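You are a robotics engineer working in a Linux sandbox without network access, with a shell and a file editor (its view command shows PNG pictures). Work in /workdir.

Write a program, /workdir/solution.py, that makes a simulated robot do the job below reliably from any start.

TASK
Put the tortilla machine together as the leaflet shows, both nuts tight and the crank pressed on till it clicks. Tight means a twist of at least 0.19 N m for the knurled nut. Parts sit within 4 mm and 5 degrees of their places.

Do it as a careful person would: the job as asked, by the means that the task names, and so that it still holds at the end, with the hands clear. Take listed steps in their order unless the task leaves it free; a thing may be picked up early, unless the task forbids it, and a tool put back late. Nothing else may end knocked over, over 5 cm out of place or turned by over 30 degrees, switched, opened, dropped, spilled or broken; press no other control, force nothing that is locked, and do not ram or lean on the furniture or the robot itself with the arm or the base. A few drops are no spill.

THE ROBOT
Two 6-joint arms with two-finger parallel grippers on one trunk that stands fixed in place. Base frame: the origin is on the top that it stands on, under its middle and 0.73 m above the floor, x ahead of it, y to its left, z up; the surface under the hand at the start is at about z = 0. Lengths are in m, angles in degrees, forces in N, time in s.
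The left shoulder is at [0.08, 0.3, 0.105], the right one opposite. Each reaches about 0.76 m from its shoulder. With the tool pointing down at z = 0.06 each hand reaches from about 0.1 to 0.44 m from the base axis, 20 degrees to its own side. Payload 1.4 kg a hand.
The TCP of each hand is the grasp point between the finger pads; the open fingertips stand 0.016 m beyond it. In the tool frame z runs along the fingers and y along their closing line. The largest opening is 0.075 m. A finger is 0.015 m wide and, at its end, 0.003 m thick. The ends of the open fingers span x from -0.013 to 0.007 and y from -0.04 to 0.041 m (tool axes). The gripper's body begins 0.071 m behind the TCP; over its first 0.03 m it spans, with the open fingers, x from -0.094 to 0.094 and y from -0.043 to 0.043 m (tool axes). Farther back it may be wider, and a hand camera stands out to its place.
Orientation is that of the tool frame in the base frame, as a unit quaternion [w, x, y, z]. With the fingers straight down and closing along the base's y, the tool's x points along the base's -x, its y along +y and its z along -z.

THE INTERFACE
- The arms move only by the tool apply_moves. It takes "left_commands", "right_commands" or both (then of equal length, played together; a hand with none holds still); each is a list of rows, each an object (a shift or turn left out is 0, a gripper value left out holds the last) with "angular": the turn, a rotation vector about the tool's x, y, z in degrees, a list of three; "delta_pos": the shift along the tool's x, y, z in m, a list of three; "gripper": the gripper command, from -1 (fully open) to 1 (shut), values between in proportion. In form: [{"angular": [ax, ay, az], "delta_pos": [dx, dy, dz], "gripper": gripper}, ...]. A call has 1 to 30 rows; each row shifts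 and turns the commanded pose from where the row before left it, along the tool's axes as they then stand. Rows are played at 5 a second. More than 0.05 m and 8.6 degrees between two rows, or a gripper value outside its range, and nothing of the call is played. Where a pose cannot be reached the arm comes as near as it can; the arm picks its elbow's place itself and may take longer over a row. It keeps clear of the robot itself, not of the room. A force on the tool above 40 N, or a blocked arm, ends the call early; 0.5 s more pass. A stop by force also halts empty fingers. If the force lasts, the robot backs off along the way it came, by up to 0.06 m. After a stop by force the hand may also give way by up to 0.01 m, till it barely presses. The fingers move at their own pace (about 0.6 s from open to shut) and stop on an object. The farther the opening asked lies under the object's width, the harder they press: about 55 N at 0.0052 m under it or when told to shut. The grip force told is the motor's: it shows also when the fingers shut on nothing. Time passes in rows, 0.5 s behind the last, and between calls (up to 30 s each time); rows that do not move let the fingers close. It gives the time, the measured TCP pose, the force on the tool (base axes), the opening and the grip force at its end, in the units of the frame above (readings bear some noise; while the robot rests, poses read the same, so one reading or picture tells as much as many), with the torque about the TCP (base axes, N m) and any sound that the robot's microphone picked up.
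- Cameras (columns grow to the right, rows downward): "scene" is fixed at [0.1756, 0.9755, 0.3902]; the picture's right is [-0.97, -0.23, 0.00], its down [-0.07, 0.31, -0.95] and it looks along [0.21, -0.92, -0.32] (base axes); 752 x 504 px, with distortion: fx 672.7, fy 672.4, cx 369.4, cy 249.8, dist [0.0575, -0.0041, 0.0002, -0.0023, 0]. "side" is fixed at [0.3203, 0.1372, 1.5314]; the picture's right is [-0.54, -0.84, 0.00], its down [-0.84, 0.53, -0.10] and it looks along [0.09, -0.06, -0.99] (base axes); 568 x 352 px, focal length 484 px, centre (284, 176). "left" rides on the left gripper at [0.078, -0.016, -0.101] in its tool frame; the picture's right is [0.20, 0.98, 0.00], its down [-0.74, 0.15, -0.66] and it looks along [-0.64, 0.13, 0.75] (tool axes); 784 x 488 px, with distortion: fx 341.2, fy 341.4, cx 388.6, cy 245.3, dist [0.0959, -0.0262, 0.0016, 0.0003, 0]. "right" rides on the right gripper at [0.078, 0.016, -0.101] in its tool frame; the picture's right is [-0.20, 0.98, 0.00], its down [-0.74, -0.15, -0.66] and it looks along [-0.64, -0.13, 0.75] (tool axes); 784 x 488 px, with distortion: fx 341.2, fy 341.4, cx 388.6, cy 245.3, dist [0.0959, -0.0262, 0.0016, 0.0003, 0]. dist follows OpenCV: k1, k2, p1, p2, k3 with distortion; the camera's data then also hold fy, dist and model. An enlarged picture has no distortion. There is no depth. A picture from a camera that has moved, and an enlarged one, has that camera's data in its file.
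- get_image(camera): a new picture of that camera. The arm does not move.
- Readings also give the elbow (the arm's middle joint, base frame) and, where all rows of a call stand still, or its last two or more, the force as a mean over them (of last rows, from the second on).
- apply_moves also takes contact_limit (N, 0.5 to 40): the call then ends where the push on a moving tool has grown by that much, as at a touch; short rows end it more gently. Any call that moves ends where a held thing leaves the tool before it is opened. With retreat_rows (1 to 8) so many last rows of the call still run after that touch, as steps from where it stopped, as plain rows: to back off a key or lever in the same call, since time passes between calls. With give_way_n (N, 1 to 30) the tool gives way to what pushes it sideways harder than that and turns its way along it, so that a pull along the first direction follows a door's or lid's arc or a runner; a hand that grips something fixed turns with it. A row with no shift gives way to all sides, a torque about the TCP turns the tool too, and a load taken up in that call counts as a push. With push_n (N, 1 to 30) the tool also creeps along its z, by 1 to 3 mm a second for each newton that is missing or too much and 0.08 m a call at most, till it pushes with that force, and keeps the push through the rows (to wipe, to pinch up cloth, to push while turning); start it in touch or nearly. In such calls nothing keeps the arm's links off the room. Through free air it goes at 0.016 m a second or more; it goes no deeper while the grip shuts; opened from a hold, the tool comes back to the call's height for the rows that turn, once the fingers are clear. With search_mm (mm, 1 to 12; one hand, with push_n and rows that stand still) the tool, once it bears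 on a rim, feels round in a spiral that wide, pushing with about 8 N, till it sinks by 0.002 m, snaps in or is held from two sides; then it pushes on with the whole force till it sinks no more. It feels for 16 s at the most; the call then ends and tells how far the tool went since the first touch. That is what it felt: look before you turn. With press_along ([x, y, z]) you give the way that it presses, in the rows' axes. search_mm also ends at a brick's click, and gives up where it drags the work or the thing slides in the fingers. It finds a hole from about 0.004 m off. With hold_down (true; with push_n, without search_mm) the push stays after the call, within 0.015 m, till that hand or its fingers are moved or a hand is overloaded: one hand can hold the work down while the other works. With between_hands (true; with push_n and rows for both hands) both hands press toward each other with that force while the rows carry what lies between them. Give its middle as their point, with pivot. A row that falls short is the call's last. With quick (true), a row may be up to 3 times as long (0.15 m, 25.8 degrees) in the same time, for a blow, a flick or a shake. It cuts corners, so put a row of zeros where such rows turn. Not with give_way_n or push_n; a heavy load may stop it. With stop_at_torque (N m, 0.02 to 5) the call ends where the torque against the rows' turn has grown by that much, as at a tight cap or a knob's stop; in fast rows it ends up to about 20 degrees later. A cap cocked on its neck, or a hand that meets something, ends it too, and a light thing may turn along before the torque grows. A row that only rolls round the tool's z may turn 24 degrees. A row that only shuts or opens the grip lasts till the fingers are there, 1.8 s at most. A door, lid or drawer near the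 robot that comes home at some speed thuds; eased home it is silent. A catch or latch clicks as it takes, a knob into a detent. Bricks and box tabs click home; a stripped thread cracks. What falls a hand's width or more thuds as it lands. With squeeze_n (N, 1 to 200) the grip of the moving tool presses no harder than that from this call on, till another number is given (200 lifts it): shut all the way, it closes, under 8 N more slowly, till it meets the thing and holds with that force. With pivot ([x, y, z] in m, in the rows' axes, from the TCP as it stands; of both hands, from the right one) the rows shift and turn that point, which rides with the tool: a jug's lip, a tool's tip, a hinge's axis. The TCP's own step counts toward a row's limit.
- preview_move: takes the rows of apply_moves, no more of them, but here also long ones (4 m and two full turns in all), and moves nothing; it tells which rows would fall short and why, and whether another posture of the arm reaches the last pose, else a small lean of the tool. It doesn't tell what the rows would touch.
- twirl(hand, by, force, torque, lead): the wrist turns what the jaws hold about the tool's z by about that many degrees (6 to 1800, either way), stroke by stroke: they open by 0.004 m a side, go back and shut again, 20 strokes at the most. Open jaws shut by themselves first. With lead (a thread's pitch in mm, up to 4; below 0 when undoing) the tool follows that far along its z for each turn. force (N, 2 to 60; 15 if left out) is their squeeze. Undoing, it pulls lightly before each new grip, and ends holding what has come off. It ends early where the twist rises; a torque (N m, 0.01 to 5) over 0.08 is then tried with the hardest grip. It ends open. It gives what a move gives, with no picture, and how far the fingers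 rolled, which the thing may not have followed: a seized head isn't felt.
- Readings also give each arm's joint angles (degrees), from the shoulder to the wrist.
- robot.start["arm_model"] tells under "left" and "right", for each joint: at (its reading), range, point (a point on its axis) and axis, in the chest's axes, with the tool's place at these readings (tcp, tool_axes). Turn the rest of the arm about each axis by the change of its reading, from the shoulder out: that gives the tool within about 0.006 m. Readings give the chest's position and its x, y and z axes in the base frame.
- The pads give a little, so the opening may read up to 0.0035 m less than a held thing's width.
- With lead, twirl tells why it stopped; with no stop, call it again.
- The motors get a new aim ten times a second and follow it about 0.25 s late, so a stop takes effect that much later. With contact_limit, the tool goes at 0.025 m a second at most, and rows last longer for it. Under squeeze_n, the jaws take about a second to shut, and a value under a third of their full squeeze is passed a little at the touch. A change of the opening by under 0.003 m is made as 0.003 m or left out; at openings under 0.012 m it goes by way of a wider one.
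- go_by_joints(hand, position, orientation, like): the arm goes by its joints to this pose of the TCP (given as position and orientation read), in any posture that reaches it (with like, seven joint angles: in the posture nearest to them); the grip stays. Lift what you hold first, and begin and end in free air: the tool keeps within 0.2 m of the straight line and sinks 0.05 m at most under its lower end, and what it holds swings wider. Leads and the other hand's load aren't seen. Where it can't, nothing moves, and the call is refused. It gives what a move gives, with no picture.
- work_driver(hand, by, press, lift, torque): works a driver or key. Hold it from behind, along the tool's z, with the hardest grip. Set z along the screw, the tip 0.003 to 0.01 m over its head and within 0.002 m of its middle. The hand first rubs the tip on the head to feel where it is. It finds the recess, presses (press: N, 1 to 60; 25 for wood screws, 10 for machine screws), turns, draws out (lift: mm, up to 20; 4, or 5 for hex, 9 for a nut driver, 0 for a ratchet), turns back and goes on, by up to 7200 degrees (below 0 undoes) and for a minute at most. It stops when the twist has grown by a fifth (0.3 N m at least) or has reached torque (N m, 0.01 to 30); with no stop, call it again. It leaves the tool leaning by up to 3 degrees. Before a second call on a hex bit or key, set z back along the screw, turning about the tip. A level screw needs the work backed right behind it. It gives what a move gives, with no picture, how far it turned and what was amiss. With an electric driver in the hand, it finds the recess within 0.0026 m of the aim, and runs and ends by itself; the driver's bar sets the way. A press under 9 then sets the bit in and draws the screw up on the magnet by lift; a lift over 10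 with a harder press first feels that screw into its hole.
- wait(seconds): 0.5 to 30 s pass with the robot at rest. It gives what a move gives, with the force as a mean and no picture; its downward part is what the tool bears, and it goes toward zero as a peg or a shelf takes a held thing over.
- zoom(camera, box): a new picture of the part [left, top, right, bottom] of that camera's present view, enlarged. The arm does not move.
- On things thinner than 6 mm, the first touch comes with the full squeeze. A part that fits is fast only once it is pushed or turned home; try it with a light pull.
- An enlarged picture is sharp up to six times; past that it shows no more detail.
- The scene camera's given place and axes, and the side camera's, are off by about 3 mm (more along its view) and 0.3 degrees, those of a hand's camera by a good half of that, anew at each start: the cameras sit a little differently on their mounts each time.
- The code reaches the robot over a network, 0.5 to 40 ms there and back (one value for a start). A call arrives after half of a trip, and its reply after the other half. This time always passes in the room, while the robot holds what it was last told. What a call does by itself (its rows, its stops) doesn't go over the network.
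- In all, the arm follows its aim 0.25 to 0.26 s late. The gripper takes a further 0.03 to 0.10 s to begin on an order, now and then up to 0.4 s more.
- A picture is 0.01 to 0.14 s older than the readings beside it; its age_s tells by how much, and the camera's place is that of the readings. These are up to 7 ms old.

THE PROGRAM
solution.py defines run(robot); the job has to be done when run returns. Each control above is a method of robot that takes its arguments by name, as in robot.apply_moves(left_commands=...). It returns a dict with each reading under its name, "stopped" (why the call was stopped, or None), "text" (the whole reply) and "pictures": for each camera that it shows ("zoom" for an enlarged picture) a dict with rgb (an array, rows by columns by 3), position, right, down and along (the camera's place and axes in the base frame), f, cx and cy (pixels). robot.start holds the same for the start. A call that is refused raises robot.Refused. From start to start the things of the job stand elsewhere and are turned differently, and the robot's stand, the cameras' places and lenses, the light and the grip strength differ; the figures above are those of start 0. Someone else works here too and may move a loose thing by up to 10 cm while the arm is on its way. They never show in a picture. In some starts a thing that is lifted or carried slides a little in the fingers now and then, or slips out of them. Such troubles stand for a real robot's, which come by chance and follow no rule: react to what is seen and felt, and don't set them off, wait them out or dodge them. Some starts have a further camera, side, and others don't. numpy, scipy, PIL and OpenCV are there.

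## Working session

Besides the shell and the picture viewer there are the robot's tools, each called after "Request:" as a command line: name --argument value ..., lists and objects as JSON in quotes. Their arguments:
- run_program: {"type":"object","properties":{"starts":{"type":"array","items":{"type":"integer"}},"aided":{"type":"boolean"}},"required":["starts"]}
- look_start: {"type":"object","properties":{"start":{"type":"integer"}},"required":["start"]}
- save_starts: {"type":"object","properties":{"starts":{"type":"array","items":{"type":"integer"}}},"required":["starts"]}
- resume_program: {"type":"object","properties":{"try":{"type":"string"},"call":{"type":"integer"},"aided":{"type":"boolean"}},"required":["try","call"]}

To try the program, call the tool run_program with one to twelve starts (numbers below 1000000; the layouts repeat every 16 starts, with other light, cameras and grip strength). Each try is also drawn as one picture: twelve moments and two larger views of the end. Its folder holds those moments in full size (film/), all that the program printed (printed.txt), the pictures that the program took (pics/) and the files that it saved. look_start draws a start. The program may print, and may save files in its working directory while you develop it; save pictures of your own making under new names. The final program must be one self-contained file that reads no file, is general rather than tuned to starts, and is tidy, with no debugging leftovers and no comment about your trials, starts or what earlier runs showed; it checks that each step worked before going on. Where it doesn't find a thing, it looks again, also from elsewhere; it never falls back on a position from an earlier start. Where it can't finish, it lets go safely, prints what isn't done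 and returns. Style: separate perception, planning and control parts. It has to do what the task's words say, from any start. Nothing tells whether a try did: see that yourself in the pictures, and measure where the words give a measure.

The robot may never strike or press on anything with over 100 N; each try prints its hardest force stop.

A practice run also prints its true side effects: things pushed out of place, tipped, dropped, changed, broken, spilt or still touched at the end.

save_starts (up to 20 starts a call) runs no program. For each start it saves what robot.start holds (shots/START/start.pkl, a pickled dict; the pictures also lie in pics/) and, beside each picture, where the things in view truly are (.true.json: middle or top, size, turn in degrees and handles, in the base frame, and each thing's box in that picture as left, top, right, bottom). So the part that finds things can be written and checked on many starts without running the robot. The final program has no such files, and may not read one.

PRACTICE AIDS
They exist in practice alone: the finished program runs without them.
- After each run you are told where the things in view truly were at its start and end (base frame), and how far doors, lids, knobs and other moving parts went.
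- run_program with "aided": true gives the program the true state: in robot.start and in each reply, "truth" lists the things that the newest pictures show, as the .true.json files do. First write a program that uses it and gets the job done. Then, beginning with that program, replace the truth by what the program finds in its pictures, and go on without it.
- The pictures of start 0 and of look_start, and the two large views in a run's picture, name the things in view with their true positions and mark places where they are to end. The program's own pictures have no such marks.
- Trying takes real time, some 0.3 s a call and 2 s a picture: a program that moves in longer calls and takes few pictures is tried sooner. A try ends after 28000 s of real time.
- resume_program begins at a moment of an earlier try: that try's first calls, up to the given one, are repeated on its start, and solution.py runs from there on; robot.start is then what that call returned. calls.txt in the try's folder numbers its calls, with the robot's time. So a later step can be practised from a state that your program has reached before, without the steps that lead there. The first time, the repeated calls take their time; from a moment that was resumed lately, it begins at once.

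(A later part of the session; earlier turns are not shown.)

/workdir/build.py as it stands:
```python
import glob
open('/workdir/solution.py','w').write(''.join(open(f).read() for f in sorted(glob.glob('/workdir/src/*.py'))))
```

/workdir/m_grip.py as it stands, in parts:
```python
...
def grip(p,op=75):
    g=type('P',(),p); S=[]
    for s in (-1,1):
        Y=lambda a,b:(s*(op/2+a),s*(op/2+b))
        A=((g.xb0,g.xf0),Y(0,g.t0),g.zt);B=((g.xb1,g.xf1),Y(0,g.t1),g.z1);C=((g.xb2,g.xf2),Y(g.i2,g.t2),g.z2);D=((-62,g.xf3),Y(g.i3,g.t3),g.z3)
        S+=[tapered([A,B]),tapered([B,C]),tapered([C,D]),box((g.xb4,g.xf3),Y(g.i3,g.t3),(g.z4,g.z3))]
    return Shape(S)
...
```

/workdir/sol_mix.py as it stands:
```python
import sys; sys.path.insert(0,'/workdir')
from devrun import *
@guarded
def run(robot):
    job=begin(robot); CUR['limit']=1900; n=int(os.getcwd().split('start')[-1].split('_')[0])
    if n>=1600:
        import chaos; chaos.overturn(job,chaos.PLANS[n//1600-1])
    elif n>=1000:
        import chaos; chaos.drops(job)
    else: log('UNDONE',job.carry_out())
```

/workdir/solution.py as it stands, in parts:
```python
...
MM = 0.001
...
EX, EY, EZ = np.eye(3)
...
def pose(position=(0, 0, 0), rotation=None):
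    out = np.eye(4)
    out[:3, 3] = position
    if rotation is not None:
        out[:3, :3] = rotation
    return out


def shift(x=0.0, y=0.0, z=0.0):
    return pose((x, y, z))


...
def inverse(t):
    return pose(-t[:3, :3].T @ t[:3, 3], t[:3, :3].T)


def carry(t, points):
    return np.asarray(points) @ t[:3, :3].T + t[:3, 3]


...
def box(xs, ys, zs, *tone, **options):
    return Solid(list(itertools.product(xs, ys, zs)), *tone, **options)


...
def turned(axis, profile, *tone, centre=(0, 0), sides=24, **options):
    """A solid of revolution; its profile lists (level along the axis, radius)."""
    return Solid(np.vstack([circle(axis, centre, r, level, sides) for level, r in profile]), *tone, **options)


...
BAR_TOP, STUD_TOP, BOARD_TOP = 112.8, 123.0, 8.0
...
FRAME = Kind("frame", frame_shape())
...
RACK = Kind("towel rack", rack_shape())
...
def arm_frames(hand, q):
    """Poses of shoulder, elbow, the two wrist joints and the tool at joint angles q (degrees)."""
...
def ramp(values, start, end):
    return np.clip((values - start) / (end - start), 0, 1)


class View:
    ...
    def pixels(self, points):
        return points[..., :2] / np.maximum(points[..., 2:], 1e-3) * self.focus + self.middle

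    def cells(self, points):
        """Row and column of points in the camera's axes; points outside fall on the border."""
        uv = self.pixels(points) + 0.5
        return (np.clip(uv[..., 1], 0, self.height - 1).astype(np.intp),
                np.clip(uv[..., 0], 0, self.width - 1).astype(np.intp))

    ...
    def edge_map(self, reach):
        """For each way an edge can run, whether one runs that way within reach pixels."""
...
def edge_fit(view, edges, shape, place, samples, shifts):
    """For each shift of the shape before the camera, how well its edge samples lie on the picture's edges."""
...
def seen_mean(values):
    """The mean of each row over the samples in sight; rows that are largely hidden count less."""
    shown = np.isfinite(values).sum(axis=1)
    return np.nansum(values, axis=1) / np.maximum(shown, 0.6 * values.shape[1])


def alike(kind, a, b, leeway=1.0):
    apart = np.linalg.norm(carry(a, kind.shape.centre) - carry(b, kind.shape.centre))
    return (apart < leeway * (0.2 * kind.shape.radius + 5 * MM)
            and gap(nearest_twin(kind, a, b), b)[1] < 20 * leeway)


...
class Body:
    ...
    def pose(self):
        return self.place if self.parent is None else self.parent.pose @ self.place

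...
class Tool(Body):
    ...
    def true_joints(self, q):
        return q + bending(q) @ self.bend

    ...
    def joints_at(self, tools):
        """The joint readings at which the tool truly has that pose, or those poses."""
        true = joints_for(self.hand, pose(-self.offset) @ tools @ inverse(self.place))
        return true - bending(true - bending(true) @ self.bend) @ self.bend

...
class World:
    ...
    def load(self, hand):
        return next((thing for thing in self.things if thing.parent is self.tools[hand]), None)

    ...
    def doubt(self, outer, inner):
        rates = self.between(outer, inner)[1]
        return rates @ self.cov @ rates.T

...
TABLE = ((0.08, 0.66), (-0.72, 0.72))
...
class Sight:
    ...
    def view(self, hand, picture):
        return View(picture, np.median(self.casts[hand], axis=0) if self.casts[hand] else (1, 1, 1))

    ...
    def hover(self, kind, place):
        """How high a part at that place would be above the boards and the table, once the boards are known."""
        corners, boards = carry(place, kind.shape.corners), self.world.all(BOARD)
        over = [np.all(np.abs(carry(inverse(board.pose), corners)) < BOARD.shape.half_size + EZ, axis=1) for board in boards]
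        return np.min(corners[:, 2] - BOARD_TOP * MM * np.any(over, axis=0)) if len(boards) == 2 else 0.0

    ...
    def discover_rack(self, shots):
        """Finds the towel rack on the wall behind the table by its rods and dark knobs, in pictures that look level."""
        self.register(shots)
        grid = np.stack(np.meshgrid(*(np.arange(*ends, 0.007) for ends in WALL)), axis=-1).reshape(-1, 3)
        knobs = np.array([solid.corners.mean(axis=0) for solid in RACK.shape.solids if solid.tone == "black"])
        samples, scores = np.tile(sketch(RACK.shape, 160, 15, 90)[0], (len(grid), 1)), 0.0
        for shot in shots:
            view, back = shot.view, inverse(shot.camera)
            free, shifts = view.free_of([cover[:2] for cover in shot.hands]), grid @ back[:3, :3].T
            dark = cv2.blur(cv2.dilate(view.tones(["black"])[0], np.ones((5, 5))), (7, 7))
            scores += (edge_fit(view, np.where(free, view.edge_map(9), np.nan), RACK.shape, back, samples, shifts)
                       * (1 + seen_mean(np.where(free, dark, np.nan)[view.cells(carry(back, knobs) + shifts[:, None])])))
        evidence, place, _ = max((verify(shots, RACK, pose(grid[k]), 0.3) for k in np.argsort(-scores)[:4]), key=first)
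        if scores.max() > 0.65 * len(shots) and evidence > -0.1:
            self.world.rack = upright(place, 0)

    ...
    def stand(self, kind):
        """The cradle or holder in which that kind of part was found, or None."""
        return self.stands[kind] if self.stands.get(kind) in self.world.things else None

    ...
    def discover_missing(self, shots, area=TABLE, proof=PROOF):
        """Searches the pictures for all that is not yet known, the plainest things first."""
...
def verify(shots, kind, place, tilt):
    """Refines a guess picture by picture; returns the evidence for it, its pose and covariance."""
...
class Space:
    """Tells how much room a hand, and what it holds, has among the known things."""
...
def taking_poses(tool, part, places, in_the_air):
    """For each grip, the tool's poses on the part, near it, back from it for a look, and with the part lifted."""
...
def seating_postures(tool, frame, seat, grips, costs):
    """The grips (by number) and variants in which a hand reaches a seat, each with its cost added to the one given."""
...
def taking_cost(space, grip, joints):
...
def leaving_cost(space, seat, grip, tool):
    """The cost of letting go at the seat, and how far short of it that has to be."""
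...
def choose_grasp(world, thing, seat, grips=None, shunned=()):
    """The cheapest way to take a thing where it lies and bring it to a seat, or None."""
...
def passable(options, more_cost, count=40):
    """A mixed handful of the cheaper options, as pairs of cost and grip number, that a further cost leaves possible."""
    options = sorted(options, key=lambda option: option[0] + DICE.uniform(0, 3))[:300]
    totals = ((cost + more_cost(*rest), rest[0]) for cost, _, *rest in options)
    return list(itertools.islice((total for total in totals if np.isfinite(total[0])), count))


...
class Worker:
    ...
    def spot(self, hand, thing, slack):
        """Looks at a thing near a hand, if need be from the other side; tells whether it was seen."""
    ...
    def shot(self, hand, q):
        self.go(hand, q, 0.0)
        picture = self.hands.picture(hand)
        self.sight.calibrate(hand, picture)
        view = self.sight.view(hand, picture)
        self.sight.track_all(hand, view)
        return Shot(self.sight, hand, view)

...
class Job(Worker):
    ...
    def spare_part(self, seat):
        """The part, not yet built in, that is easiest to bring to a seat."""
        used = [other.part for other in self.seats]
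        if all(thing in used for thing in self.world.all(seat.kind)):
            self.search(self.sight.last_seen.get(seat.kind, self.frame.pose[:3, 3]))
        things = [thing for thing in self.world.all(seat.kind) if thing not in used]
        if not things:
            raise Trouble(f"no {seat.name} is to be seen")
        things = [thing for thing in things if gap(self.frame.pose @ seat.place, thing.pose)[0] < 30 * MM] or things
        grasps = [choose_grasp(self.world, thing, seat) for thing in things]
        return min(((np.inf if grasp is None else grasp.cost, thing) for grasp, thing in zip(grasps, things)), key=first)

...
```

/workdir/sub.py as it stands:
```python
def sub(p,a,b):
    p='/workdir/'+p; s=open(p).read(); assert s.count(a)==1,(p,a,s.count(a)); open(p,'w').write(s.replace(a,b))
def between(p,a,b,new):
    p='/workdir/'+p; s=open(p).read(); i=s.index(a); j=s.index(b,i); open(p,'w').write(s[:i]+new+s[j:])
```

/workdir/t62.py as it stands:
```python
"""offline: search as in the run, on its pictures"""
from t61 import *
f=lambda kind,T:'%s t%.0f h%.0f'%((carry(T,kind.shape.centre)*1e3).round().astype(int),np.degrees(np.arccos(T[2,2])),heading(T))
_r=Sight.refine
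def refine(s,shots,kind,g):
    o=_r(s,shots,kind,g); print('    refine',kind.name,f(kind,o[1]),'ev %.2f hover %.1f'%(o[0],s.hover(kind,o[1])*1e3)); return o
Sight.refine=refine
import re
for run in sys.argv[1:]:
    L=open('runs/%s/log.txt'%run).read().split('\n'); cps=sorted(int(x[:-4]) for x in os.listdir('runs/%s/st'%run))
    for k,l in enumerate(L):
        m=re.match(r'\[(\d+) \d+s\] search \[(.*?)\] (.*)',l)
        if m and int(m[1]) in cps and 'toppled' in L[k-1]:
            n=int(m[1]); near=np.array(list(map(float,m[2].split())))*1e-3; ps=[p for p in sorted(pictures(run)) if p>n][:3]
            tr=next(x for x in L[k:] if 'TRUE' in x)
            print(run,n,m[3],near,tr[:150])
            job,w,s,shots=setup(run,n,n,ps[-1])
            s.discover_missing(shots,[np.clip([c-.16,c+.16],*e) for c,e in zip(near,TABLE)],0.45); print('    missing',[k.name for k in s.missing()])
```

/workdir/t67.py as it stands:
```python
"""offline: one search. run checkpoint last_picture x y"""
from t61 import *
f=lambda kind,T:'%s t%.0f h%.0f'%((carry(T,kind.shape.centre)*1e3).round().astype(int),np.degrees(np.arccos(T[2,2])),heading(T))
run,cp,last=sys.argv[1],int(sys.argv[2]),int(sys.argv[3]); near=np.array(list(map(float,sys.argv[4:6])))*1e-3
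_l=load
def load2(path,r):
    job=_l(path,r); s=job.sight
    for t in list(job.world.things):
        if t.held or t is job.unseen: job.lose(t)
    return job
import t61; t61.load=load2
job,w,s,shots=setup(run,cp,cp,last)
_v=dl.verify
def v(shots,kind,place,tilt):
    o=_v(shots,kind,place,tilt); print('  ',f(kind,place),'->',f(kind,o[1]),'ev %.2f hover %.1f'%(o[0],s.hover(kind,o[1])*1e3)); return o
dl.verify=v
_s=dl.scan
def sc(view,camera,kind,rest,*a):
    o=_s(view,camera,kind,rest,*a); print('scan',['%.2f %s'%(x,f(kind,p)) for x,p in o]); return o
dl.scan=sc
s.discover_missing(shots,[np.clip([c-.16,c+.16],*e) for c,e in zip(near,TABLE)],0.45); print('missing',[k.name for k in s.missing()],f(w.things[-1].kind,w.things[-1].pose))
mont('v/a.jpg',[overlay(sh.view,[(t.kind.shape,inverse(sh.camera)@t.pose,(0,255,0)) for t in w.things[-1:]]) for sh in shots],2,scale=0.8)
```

```bash
cd /workdir && grep -n "\.owner\|\.edge\b\|\.ends\|\.nook\|\.share\b\|\.nodes" devtools.py devrun.py dl.py chaos.py sol_mix.py t67.py t62.py t49.py t14.py solution.py | cut -c1-170; awk 'length>120{print FILENAME":"FNR": "$0}' src/*.py
```

```text
solution.py:170:        self.nodes = np.vstack(nodes)
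solution.py:187:        length = np.linalg.norm(self.nodes[ends[:, 1]] - self.nodes[ends[:, 0]], axis=1)
solution.py:191:        a, b = self.nodes[ends[edge, 0]], self.nodes[ends[edge, 1]]
solution.py:207:        self.sharp, self.nook = (crease | hole)[keep], (nook & ~hole)[keep]
solution.py:208:        self.owner, self.edge = owner[edge][keep], edge[keep]
solution.py:209:        self.ends, self.share = ends[edge][keep], share[keep]
src/b_models.py:25:     solids = [box((-74.8, 74.8), (-79.7, 104.3), (0, 11.8), "red"), box((58.7, 66.5), (-62.1, 62.1), (11.8, 25.2), "red")]
src/b_models.py:58:     return Shape([turned(2, [(4.9, 12.4), (15, 12.4)], "brass", sides=32), turned(2, [(0, 7.05), (4.9, 7.05)], "brass")],
src/d_vision.py:65:         return np.hypot(*(cv2.Sobel(self.lab[..., 0], cv2.CV_32F, *order, scale=1 / 8)[cells] for order in ((1, 0), (0, 1))))
src/d_vision.py:76:             layers[k] = cv2.GaussianBlur(cv2.dilate(layer, np.ones((reach | 1, reach | 1), np.uint8)), (0, 0), reach / 3)
src/d_vision.py:121:         step = view.pixels(seen + shape.length[chosen, None] * shape.along[chosen] @ place[:3, :3].T) - view.pixels(seen)
src/d_vision.py:193:     """Fits the shape's edges to the picture, from a guess with the given covariance; a known thing may lie in the dark."""
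src/d_vision.py:221:     fits = np.maximum(view.tones(names, cells)[which, np.arange(len(spots))], known * 0.65 * ramp(view.lab[cells][:, 0], 28, 12))
src/f_sight.py:82:         cov = np.linalg.inv(np.linalg.inv(world.doubt(camera, thing) + 4 * thing.kind.floor) + np.linalg.inv(self.WINDOW))
src/f_sight.py:127:         anchor = self.anchor(hand, view, [thing for thing in near if FRAME in (thing.kind, thing.parent and thing.parent.kind)])
src/f_sight.py:153:         votes = [score + sum(s ** 3 for s, other in guesses if alike(kind, place, other, 1.6)) for score, place in guesses]
src/f_sight.py:174:             return evidence * (bonus - 0.5 * ramp(abs(height), 2.5 * MM, 6 * MM) - 0.4 * ramp(height, -6 * MM, -12 * MM)), place, cov
src/f_sight.py:177:         grounded = [shift(z=-self.hover(kind, guess)) @ guess for guess in guesses if self.hover(kind, guess) and free > 1]
src/f_sight.py:184:             flats = [at(z=level) @ spot @ rest for level in (0, BOARD_TOP) for rest in kind.rests if abs(rest[2, 2]) > 0.999]
src/f_sight.py:186:         return best if self.stand(kind) is None else max(best, verify(shots, kind, self.stand(kind).pose, 0.7), key=first)
src/f_sight.py:191:         over = [np.all(np.abs(carry(inverse(board.pose), corners)) < BOARD.shape.half_size + EZ, axis=1) for board in boards]
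src/f_sight.py:240:                        * (1 + seen_mean(np.where(free, dark, np.nan)[view.cells(carry(back, knobs) + shifts[:, None])])))
src/g_plan.py:11:     range(-20, 61, 10), ((-19, 110, 85), (-8, 92, 83), (8, 81, 84), (-2, 95, 68)), (75, 90, 105), range(-60, 61, 30))], float)
src/g_plan.py:69:         things = [(thing.kind.shape, thing.pose) for thing in world.things if thing is not load and thing not in without]
src/g_plan.py:78:         _, elbow, bend, _, _ = pose(self.other.offset) @ np.array(arm_frames(self.other.hand, self.other.true_joints(q)))
src/g_plan.py:145:                                   if all(map(free, DICE.permutation(steps(points[kept[-1]], points[k]))))), kept[-1] + 1))
src/g_plan.py:168:     """Hands and joint angles from which a point on the table is seen, the best first and each well apart from the others."""
src/g_plan.py:275:         "gear guard": lambda: [pinches((x, -6, 96.85), EZ, 3.5, depth, (3 - depth) / 2) for x in (-25, 0, 25) for depth in (3, 1.5, 0)]
src/g_plan.py:331:         return Seat(self.name, self.kind, place, (10,), way_out, variants=[(inverse(place) @ like, 0.0)], bearers=self.bearers)
src/g_plan.py:434:         poses = np.array([there, pose(seat.way_out * 8 * MM) @ there, there @ shift(z=-10 * MM), there @ shift(z=-25 * MM)])
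src/g_plan.py:491:         cost += taking_cost(space, grips[hand], tool.joints_at(taking_poses(tool, meeting, grips[hand].place[None], True)[0]))
src/g_plan.py:496:     """A grasp that lifts a thing, with a meeting pose in the air from which the other hand can bring it to a seat, or None."""
src/g_plan.py:498:     meetings = np.array([pose(DICE.uniform((0.22, -0.08, 0.22), (0.34, 0.08, 0.28)), axes) @ pose(-thing.kind.shape.centre)
src/g_plan.py:506:         puts = lifts and passable(seating_postures(taker, frame, seat, finals, np.array([grip.cost for grip in finals])),
src/g_plan.py:507:                                   lambda k, way: leaving_cost(there, seat, finals[k], seat.pose(frame, way) @ finals[k].place)[0])
src/g_plan.py:539:     runs = [list(run) for fine, run in itertools.groupby(range(2 * len(angles)), lambda k: good[k % len(angles)]) if fine]
src/g_plan.py:566:     return Seat("free spot", kind, np.eye(4), (30, 16), early=(0, 12), variants=sorted(spots, key=lambda spot: spot[1])[:90],
src/i_job.py:45:         space, widest = Space(self.world, hand, self.world.load(hand)), max(opening or 0, self.world.tools[hand].opening)
src/i_job.py:115:             shots += [self.shot(*view) for view in sorted(itertools.islice(views, count), key=lambda view: (view[0], view[1][0]))]
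src/i_job.py:116:             self.sight.discover_missing(shots, [np.clip([c - reach, c + reach], *ends) for c, ends in zip(near, TABLE)], proof)
src/i_job.py:304:         """Lifts a thing that lies awkwardly and holds it out for the other hand to bring; tells whether there was a way."""
src/i_job.py:411:         return min(((np.inf if grasp is None else grasp.cost, thing) for grasp, thing in zip(grasps, things)), key=first)
```

```bash
cd /workdir && cp solution.py /tmp/before.py && cat > p19.py <<'E'
from sub import sub
def w(f,a,b): sub('src/'+f+'.py',a,b)
w('b_models','''(0, 11.8), "red"), box((58.7, 66.5)''','''(0, 11.8), "red"),
              box((58.7, 66.5)''')
w('b_models','''"brass", sides=32), turned(2, [(0, 7.05)''','''"brass", sides=32),
                  turned(2, [(0, 7.05)''')
w('d_vision','''scale=1 / 8)[cells] for order in ((1, 0), (0, 1))))''','''scale=1 / 8)[cells]
                          for order in ((1, 0), (0, 1))))''')
w('d_vision','''            layers[k] = cv2.GaussianBlur(cv2.dilate(layer, np.ones((reach | 1, reach | 1), np.uint8)), (0, 0), reach / 3)''',
'''            layer = cv2.dilate(layer, np.ones((reach | 1, reach | 1), np.uint8))
            layers[k] = cv2.GaussianBlur(layer, (0, 0), reach / 3)''')
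w('d_vision','''        step = view.pixels(seen + shape.length[chosen, None] * shape.along[chosen] @ place[:3, :3].T) - view.pixels(seen)''',
'''        onward = shape.length[chosen, None] * shape.along[chosen] @ place[:3, :3].T
        step = view.pixels(seen + onward) - view.pixels(seen)''')
w('d_vision','''Fits the shape's edges to the picture, from a guess with the given covariance; a known thing may lie in the dark.''',
'''Fits the shape's edges to the picture, from a guess and its covariance; a known thing may lie in the dark.''')
w('d_vision','''np.arange(len(spots))], known * 0.65''','''np.arange(len(spots))],
                      known * 0.65''')
w('f_sight','''        cov = np.linalg.inv(np.linalg.inv(world.doubt(camera, thing) + 4 * thing.kind.floor) + np.linalg.inv(self.WINDOW))''',
'''        doubt = world.doubt(camera, thing) + 4 * thing.kind.floor
        cov = np.linalg.inv(np.linalg.inv(doubt) + np.linalg.inv(self.WINDOW))''')
w('f_sight','''        anchor = self.anchor(hand, view, [thing for thing in near if FRAME in (thing.kind, thing.parent and thing.parent.kind)])''',
'''        members = [thing for thing in near if FRAME in (thing.kind, thing.parent and thing.parent.kind)]
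        anchor = self.anchor(hand, view, members)''')
w('f_sight','''alike(kind, place, other, 1.6)) for score, place in guesses]''','''alike(kind, place, other, 1.6))
                 for score, place in guesses]''')
w('f_sight','''            return evidence * (bonus - 0.5 * ramp(abs(height), 2.5 * MM, 6 * MM) - 0.4 * ramp(height, -6 * MM, -12 * MM)), place, cov''',
'''            weight = bonus - 0.5 * ramp(abs(height), 2.5 * MM, 6 * MM) - 0.4 * ramp(height, -6 * MM, -12 * MM)
            return evidence * weight, place, cov''')
w('f_sight','''@ guess for guess in guesses if self.hover(kind, guess) and free > 1]''','''@ guess for guess in guesses
                    if self.hover(kind, guess) and free > 1]''')
w('f_sight','''for level in (0, BOARD_TOP) for rest in kind.rests if abs''','''for level in (0, BOARD_TOP)
                     for rest in kind.rests if abs''')
w('f_sight','''        return best if self.stand(kind) is None else max(best, verify(shots, kind, self.stand(kind).pose, 0.7), key=first)''',
'''        if self.stand(kind) is not None:
            best = max(best, verify(shots, kind, self.stand(kind).pose, 0.7), key=first)
        return best''')
w('f_sight','''BOARD.shape.half_size + EZ, axis=1) for board in boards]''','''BOARD.shape.half_size + EZ, axis=1)
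                for board in boards]''')
w('f_sight','''            scores += (edge_fit(view, np.where(free, view.edge_map(9), np.nan), RACK.shape, back, samples, shifts)
                       * (1 + seen_mean(np.where(free, dark, np.nan)[view.cells(carry(back, knobs) + shifts[:, None])])))''',
'''            rods = edge_fit(view, np.where(free, view.edge_map(9), np.nan), RACK.shape, back, samples, shifts)
            ends = seen_mean(np.where(free, dark, np.nan)[view.cells(carry(back, knobs) + shifts[:, None])])
            scores += rods * (1 + ends)''')
w('g_plan','''(-2, 95, 68)), (75, 90, 105), range''','''(-2, 95, 68)),
    (75, 90, 105), range''')
w('g_plan','''for thing in world.things if thing is not load and thing not in without]''','''for thing in world.things
                  if thing is not load and thing not in without]''')
w('g_plan','''        _, elbow, bend, _, _ = pose(self.other.offset) @ np.array(arm_frames(self.other.hand, self.other.true_joints(q)))''',
'''        frames = arm_frames(self.other.hand, self.other.true_joints(q))
        _, elbow, bend, _, _ = pose(self.other.offset) @ np.array(frames)''')
w('g_plan','''points[k]))))), kept[-1] + 1))''','''points[k]))))),
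                                 kept[-1] + 1))''')
w('g_plan','''Hands and joint angles from which a point on the table is seen, the best first and each well apart from the others.''',
'''Hands and joint angles from which a point on the table is seen, the best first and all well apart.''')
w('g_plan','''(3 - depth) / 2) for x in (-25, 0, 25)''','''(3 - depth) / 2)
                               for x in (-25, 0, 25)''')
w('g_plan','''way_out, variants=[(inverse(place) @ like, 0.0)], bearers=self.bearers)''','''way_out, variants=[(inverse(place) @ like, 0.0)],
                    bearers=self.bearers)''')
w('g_plan','''8 * MM) @ there, there @ shift(z=-10 * MM)''','''8 * MM) @ there,
                          there @ shift(z=-10 * MM)''')
w('g_plan','''        cost += taking_cost(space, grips[hand], tool.joints_at(taking_poses(tool, meeting, grips[hand].place[None], True)[0]))''',
'''        poses = taking_poses(tool, meeting, grips[hand].place[None], True)[0]
        cost += taking_cost(space, grips[hand], tool.joints_at(poses))''')
w('g_plan','''A grasp that lifts a thing, with a meeting pose in the air from which the other hand can bring it to a seat, or None.''',
'''A grasp that lifts a thing, with a pose in the air from which the other hand can bring it to a seat, or None.''')
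w('g_plan','''(0.34, 0.08, 0.28)), axes) @ pose(-thing.kind.shape.centre)''','''(0.34, 0.08, 0.28)), axes)
                         @ pose(-thing.kind.shape.centre)''')
w('g_plan','''        puts = lifts and passable(seating_postures(taker, frame, seat, finals, np.array([grip.cost for grip in finals])),
                                  lambda k, way: leaving_cost(there, seat, finals[k], seat.pose(frame, way) @ finals[k].place)[0])''',
'''        puts = lifts and passable(
            seating_postures(taker, frame, seat, finals, np.array([grip.cost for grip in finals])),
            lambda k, way: leaving_cost(there, seat, finals[k], seat.pose(frame, way) @ finals[k].place)[0])''')
w('g_plan','''    runs = [list(run) for fine, run in itertools.groupby(range(2 * len(angles)), lambda k: good[k % len(angles)]) if fine]''',
'''    groups = itertools.groupby(range(2 * len(angles)), lambda k: good[k % len(angles)])
    runs = [list(run) for fine, run in groups if fine]''')
w('g_plan','''early=(0, 12), variants=sorted(spots, key=lambda spot: spot[1])[:90],
                play=16, aim=10)''','''early=(0, 12),
                variants=sorted(spots, key=lambda spot: spot[1])[:90], play=16, aim=10)''')
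w('i_job','''        space, widest = Space(self.world, hand, self.world.load(hand)), max(opening or 0, self.world.tools[hand].opening)''',
'''        space = Space(self.world, hand, self.world.load(hand))
        widest = max(opening or 0, self.world.tools[hand].opening)''')
w('i_job','''            shots += [self.shot(*view) for view in sorted(itertools.islice(views, count), key=lambda view: (view[0], view[1][0]))]
            self.sight.discover_missing(shots, [np.clip([c - reach, c + reach], *ends) for c, ends in zip(near, TABLE)], proof)''',
'''            tour = sorted(itertools.islice(views, count), key=lambda view: (view[0], view[1][0]))
            shots += [self.shot(*view) for view in tour]
            area = [np.clip([middle - reach, middle + reach], *ends) for middle, ends in zip(near, TABLE)]
            self.sight.discover_missing(shots, area, proof)''')
w('i_job','''Lifts a thing that lies awkwardly and holds it out for the other hand to bring; tells whether there was a way.''',
'''Lifts a thing that lies awkwardly for the other hand to take and bring; tells whether there was a way.''')
w('i_job','''        grasps = [choose_grasp(self.world, thing, seat) for thing in things]
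        return min(((np.inf if grasp is None else grasp.cost, thing) for grasp, thing in zip(grasps, things)), key=first)''',
'''        grasps = [choose_grasp(self.world, thing, seat) for thing in things]
        return min(zip((np.inf if grasp is None else grasp.cost for grasp in grasps), things), key=first)''')
w('a_geom','''        self.sharp, self.nook = (crease | hole)[keep], (nook & ~hole)[keep]
        self.owner, self.edge = owner[edge][keep], edge[keep]
        self.ends, self.share = ends[edge][keep], share[keep]
        self.length = (length / count)[edge][keep]''','''        self.sharp, self.length = (crease | hole)[keep], (length / count)[edge][keep]''')
E
python p19.py && python build.py && python tidy.py && sed -n 1,12p t14.py && (time python t14.py 2>&1 | tail -20 | cut -c1-200)
```

```text
once only: []
attrs never read set()
lines >120: 0 >130: 0 max 120
[]
from devtools import *
def truth_world(s):
    st=pickle.load(open(f'shots/{s}/start.pkl','rb')); w=World(st)
    for t in truth_list(s):
        k,T=truth_pose(t)
        if k is None: continue
        if k is BAR and t.get('tilt',0)>3: T=shift(z=0.004)@T
        if k is NUT and t.get('tilt',0)>3: T=pose(t['centre'])@turn(x=57)@pose(-k.shape.centre)
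        th=w.add(k,T,World.FLOOR)
        if k in STANDS: w.add(STANDS[k],T,World.FLOOR)
    w.rack=shift(0.819,w.all(FRAME)[0].pose[1,3]+0.0125-0.365)
    for h in HANDS: w.tools[h].q=np.array([-30,-8,92,83,90,0.])
real	0m0.688s
user	0m0.973s
sys	0m0.094s
```

```bash
cd /workdir && sed -n 12,40p t14.py; cat t49.py | head -30; cat sol_mix.py; cat ev.sh
```

```text
    for h in HANDS: w.tools[h].q=np.array([-30,-8,92,83,90,0.])
    return w
def report(w,th,seat,g,t0,paths=False):
    frame=w.all(FRAME)[0]; t1=time.time()
    tool=w.tools[g.hand]; P=th.pose@g.grip.place; Q=seat.pose(frame,g.variant)@g.grip.place; sp=Space(w,g.hand,without=[th])
    qa,qb=tool.joints_at(P),tool.joints_at(Q)
    info='room %.1f %.1f over %.0f'%(sp.room(qa,g.grip.width+.014)*1e3,sp.room(tool.joints_at(pose(seat.way_out*g.release)@Q),g.grip.width+.004)*1e3,sp.overreach(qa)*1e3)
    n=''
    if paths:
        L=taking_poses(tool,th.pose,g.grip.place[None],False)[0,3]
        th.parent,th.place=tool,inverse(g.grip.place)
        try: n=len(Space(w,g.hand,th).path(tool.joints_at(L),tool.joints_at(pose(seat.way_out*seat.stops[0])@Q),g.grip.width))
        except Trouble: n='NOPATH'
    th.parent,th.place=None,seat.pose(frame,g.variant,g.release if seat.kind in (SLIDE,CRANK) else 0)
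    print('  %-12s %s c%.1f rel%.1f w%.0f at'%(seat.name,g.hand[0],g.cost,g.release*1e3,g.grip.width*1e3),(g.grip.place[:3,3]*1e3).round().astype(int),'z',P[:3,2].round(1),Q[:3,2].round(1),'sl %d %d'%(slack(qa),slack(qb)),info,n,'%.0fs'%(t1-t0))
if __name__=='__main__':
  only=[a for a in sys.argv[1:] if not a.isdigit()]
  for s in [int(a) for a in sys.argv[1:] if a.isdigit()]:
    w=truth_world(s); frame=w.all(FRAME)[0]; used=[]; print('start',s)
    for seat in leaflet():
        t0=time.time(); ths=[t for t in w.all(seat.kind) if t not in used]
        if only and not any(o in seat.name for o in only): ths[0].place=seat.pose(frame,np.eye(4)); used.append(ths[0]); continue
        g,th=min([(choose_grasp(w,t,seat),t) for t in ths],key=lambda e:e[0].cost if e[0] else 99); used.append(th)
        if (g is None or g.cost>8) and seat.kind is not GUARD:
            lb=lay_by(w,th); g1=choose_grasp(w,th,lb)
            if g1: print('   direct',g and round(g.cost,1),'via',(lb.pose(frame,g1.variant)[:2,3]*1e3).round(),round(heading(lb.pose(frame,g1.variant)))); report(w,th,lb,g1,t0); g=choose_grasp(w,th,seat)
        if g is None: print('  ',seat.name,'NONE'); th.place=seat.pose(frame,np.eye(4)); continue
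        report(w,th,seat,g,t0,True)
        if seat.kind in (SLIDE,):
from t25 import *
import resource
for run in sys.argv[1:]:
    t0=time.process_time()
    s,w,si,shots=offline(run); S=shots[1:9]+shots[10:]
    a=resource.getrusage(0).ru_maxrss/1e3
    si.discover_missing(S); si.discover_rack([shots[0],shots[9]])
    print(run,compare(w,truth_list(s%16)),w.rack[:2,3].round(3),'mem %.0f %.0f cpu %.0f'%(a,resource.getrusage(0).ru_maxrss/1e3,time.process_time()-t0))
    del shots,S,si,w
import sys; sys.path.insert(0,'/workdir')
from devrun import *
@guarded
def run(robot):
    job=begin(robot); CUR['limit']=1900; n=int(os.getcwd().split('start')[-1].split('_')[0])
    if n>=1600:
        import chaos; chaos.overturn(job,chaos.PLANS[n//1600-1])
    elif n>=1000:
        import chaos; chaos.drops(job)
    else: log('UNDONE',job.carry_out())
#!/bin/bash
# ev.sh runprefix : notable events per start
for d in runs/$1*; do [ -f $d/log.txt ] || continue; echo "== $d"; grep -E "PRINT|NOT TAKEN|wiggle F|straightened|look again|search |STOP.*(force|left the|blocked)|UNDONE|Traceback|Error|free spot" $d/log.txt | sed 's/ merit / m/; s/ moved.*//; s/ [0-9]*s\]/]/; s/; the commanded.*//' | cut -c1-90 | uniq | tr '\n' ';'; echo; done
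```

```bash
cd /workdir && (timeout 280 python t14.py 3 2>&1 | tail -16 | cut -c1-150) & (cd /workdir && ls runs | grep 033 | head -3; timeout 280 python t49.py $(ls runs | grep 033 | head -1) 2>&1 | tail -5 | cut -c1-400); wait
```

```text
033_start109
033_start110
033_start111
start 3
  white roller l c0.2 rel0.0 w46 at [-1  7  4] z [ 0.2  0.  -1. ] [ 0.2 -0.  -1. ] sl 12 28 room 9.4 7.5 over -115 3 1s
  blue roller  l c5.3 rel6.0 w46 at [-6  5  8] z [ 0.6  0.2 -0.8] [ 0.6  0.2 -0.8] sl 12 37 room 2.5 4.1 over -202 3 1s
  bearing bar  l c1.0 rel1.5 w18 at [-4  0 29] z [ 0.3  0.  -0.9] [ 0.3  0.  -0.9] sl 49 24 room 11.2 4.9 over -30 3 0s
  bearing bar  l c0.9 rel1.5 w18 at [ 3  0 30] z [ 0.  -0.2 -1. ] [ 0.2 -0.  -1. ] sl 25 22 room 6.3 4.4 over -30 2 0s
  nut          l c1.0 rel0.0 w25 at [ 0  0 21] z [-0.2 -0.  -1. ] [-0.1 -0.2 -1. ] sl 25 8 room 4.9 10.8 over -97 2 1s
  nut          l c0.6 rel0.0 w25 at [ 0 -4 20] z [ 0.2  0.  -1. ] [ 0.2 -0.1 -1. ] sl 43 17 room 4.2 10.1 over -105 2 0s
  gear guard   l c2.8 rel12.0 w12 at [-39  -4 100] z [-0.   0.3 -0.9] [ 0.3  0.  -0.9] sl 8 31 room 12.0 2.1 over -16 2 0s
  hopper       l c2.5 rel0.0 w3 at [-35 -12  48] z [ 0.  -0.6 -0.8] [ 0.  -0.6 -0.8] sl 31 35 room 12.0 12.0 over -84 2 0s
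  lid          r c0.9 rel0.0 w25 at [ 1  5 35] z [ 0.4 -0.3 -0.9] [ 0.1  0.5 -0.9] sl 58 20 room 12.0 12.0 over -12 3 0s
  slide        r c0.0 rel0.0 w6 at [-59  -2  28] z [-0.  0. -1.] [ 0.  0. -1.] sl 33 15 room 12.0 10.0 over -218 3 0s
  push         l c2.8 rel0.0 w0 at [-73  -1  28] z [ 0.5 -0.1 -0.8] [ 0.5 -0.1 -0.8] sl 39 40 room 12.0 12.0 over -292  0s
  crank        r c2.0 rel0.0 w5 at [ 21 -23  10] z [-0.2 -0.  -1. ] [ 0.1  0.  -1. ] sl 23 10 room 3.9 9.5 over -66 2 0s
033_start109 frame [-2  1 -1] 0; whit [-2  2  1] 0; blue [-2  3  2] 0; bar [-2  2  0] 0; bar [-1  2  0] 1; guard [0 2 0] 1; hopper [-4 -2  0] 1; lid [-4 -2 -1] 1; slide [-3  2  0] 1; nut [ 0  2 -1] 0; nut [-1  4  0] 1; crank [-5 -1  0] 1; board [-1  2  0] 0; board [-4 -1  0] 1 [ 0.81 -0.32] mem 403 407 cpu 67
```

```bash
cd /workdir && rm -rf src_034 && cp -r src src_034 && cp solution.py sol_built_034.py && df -h /workdir | tail -1
```

```text
/dev/vda        252G  7.8G   74G  10% /
```

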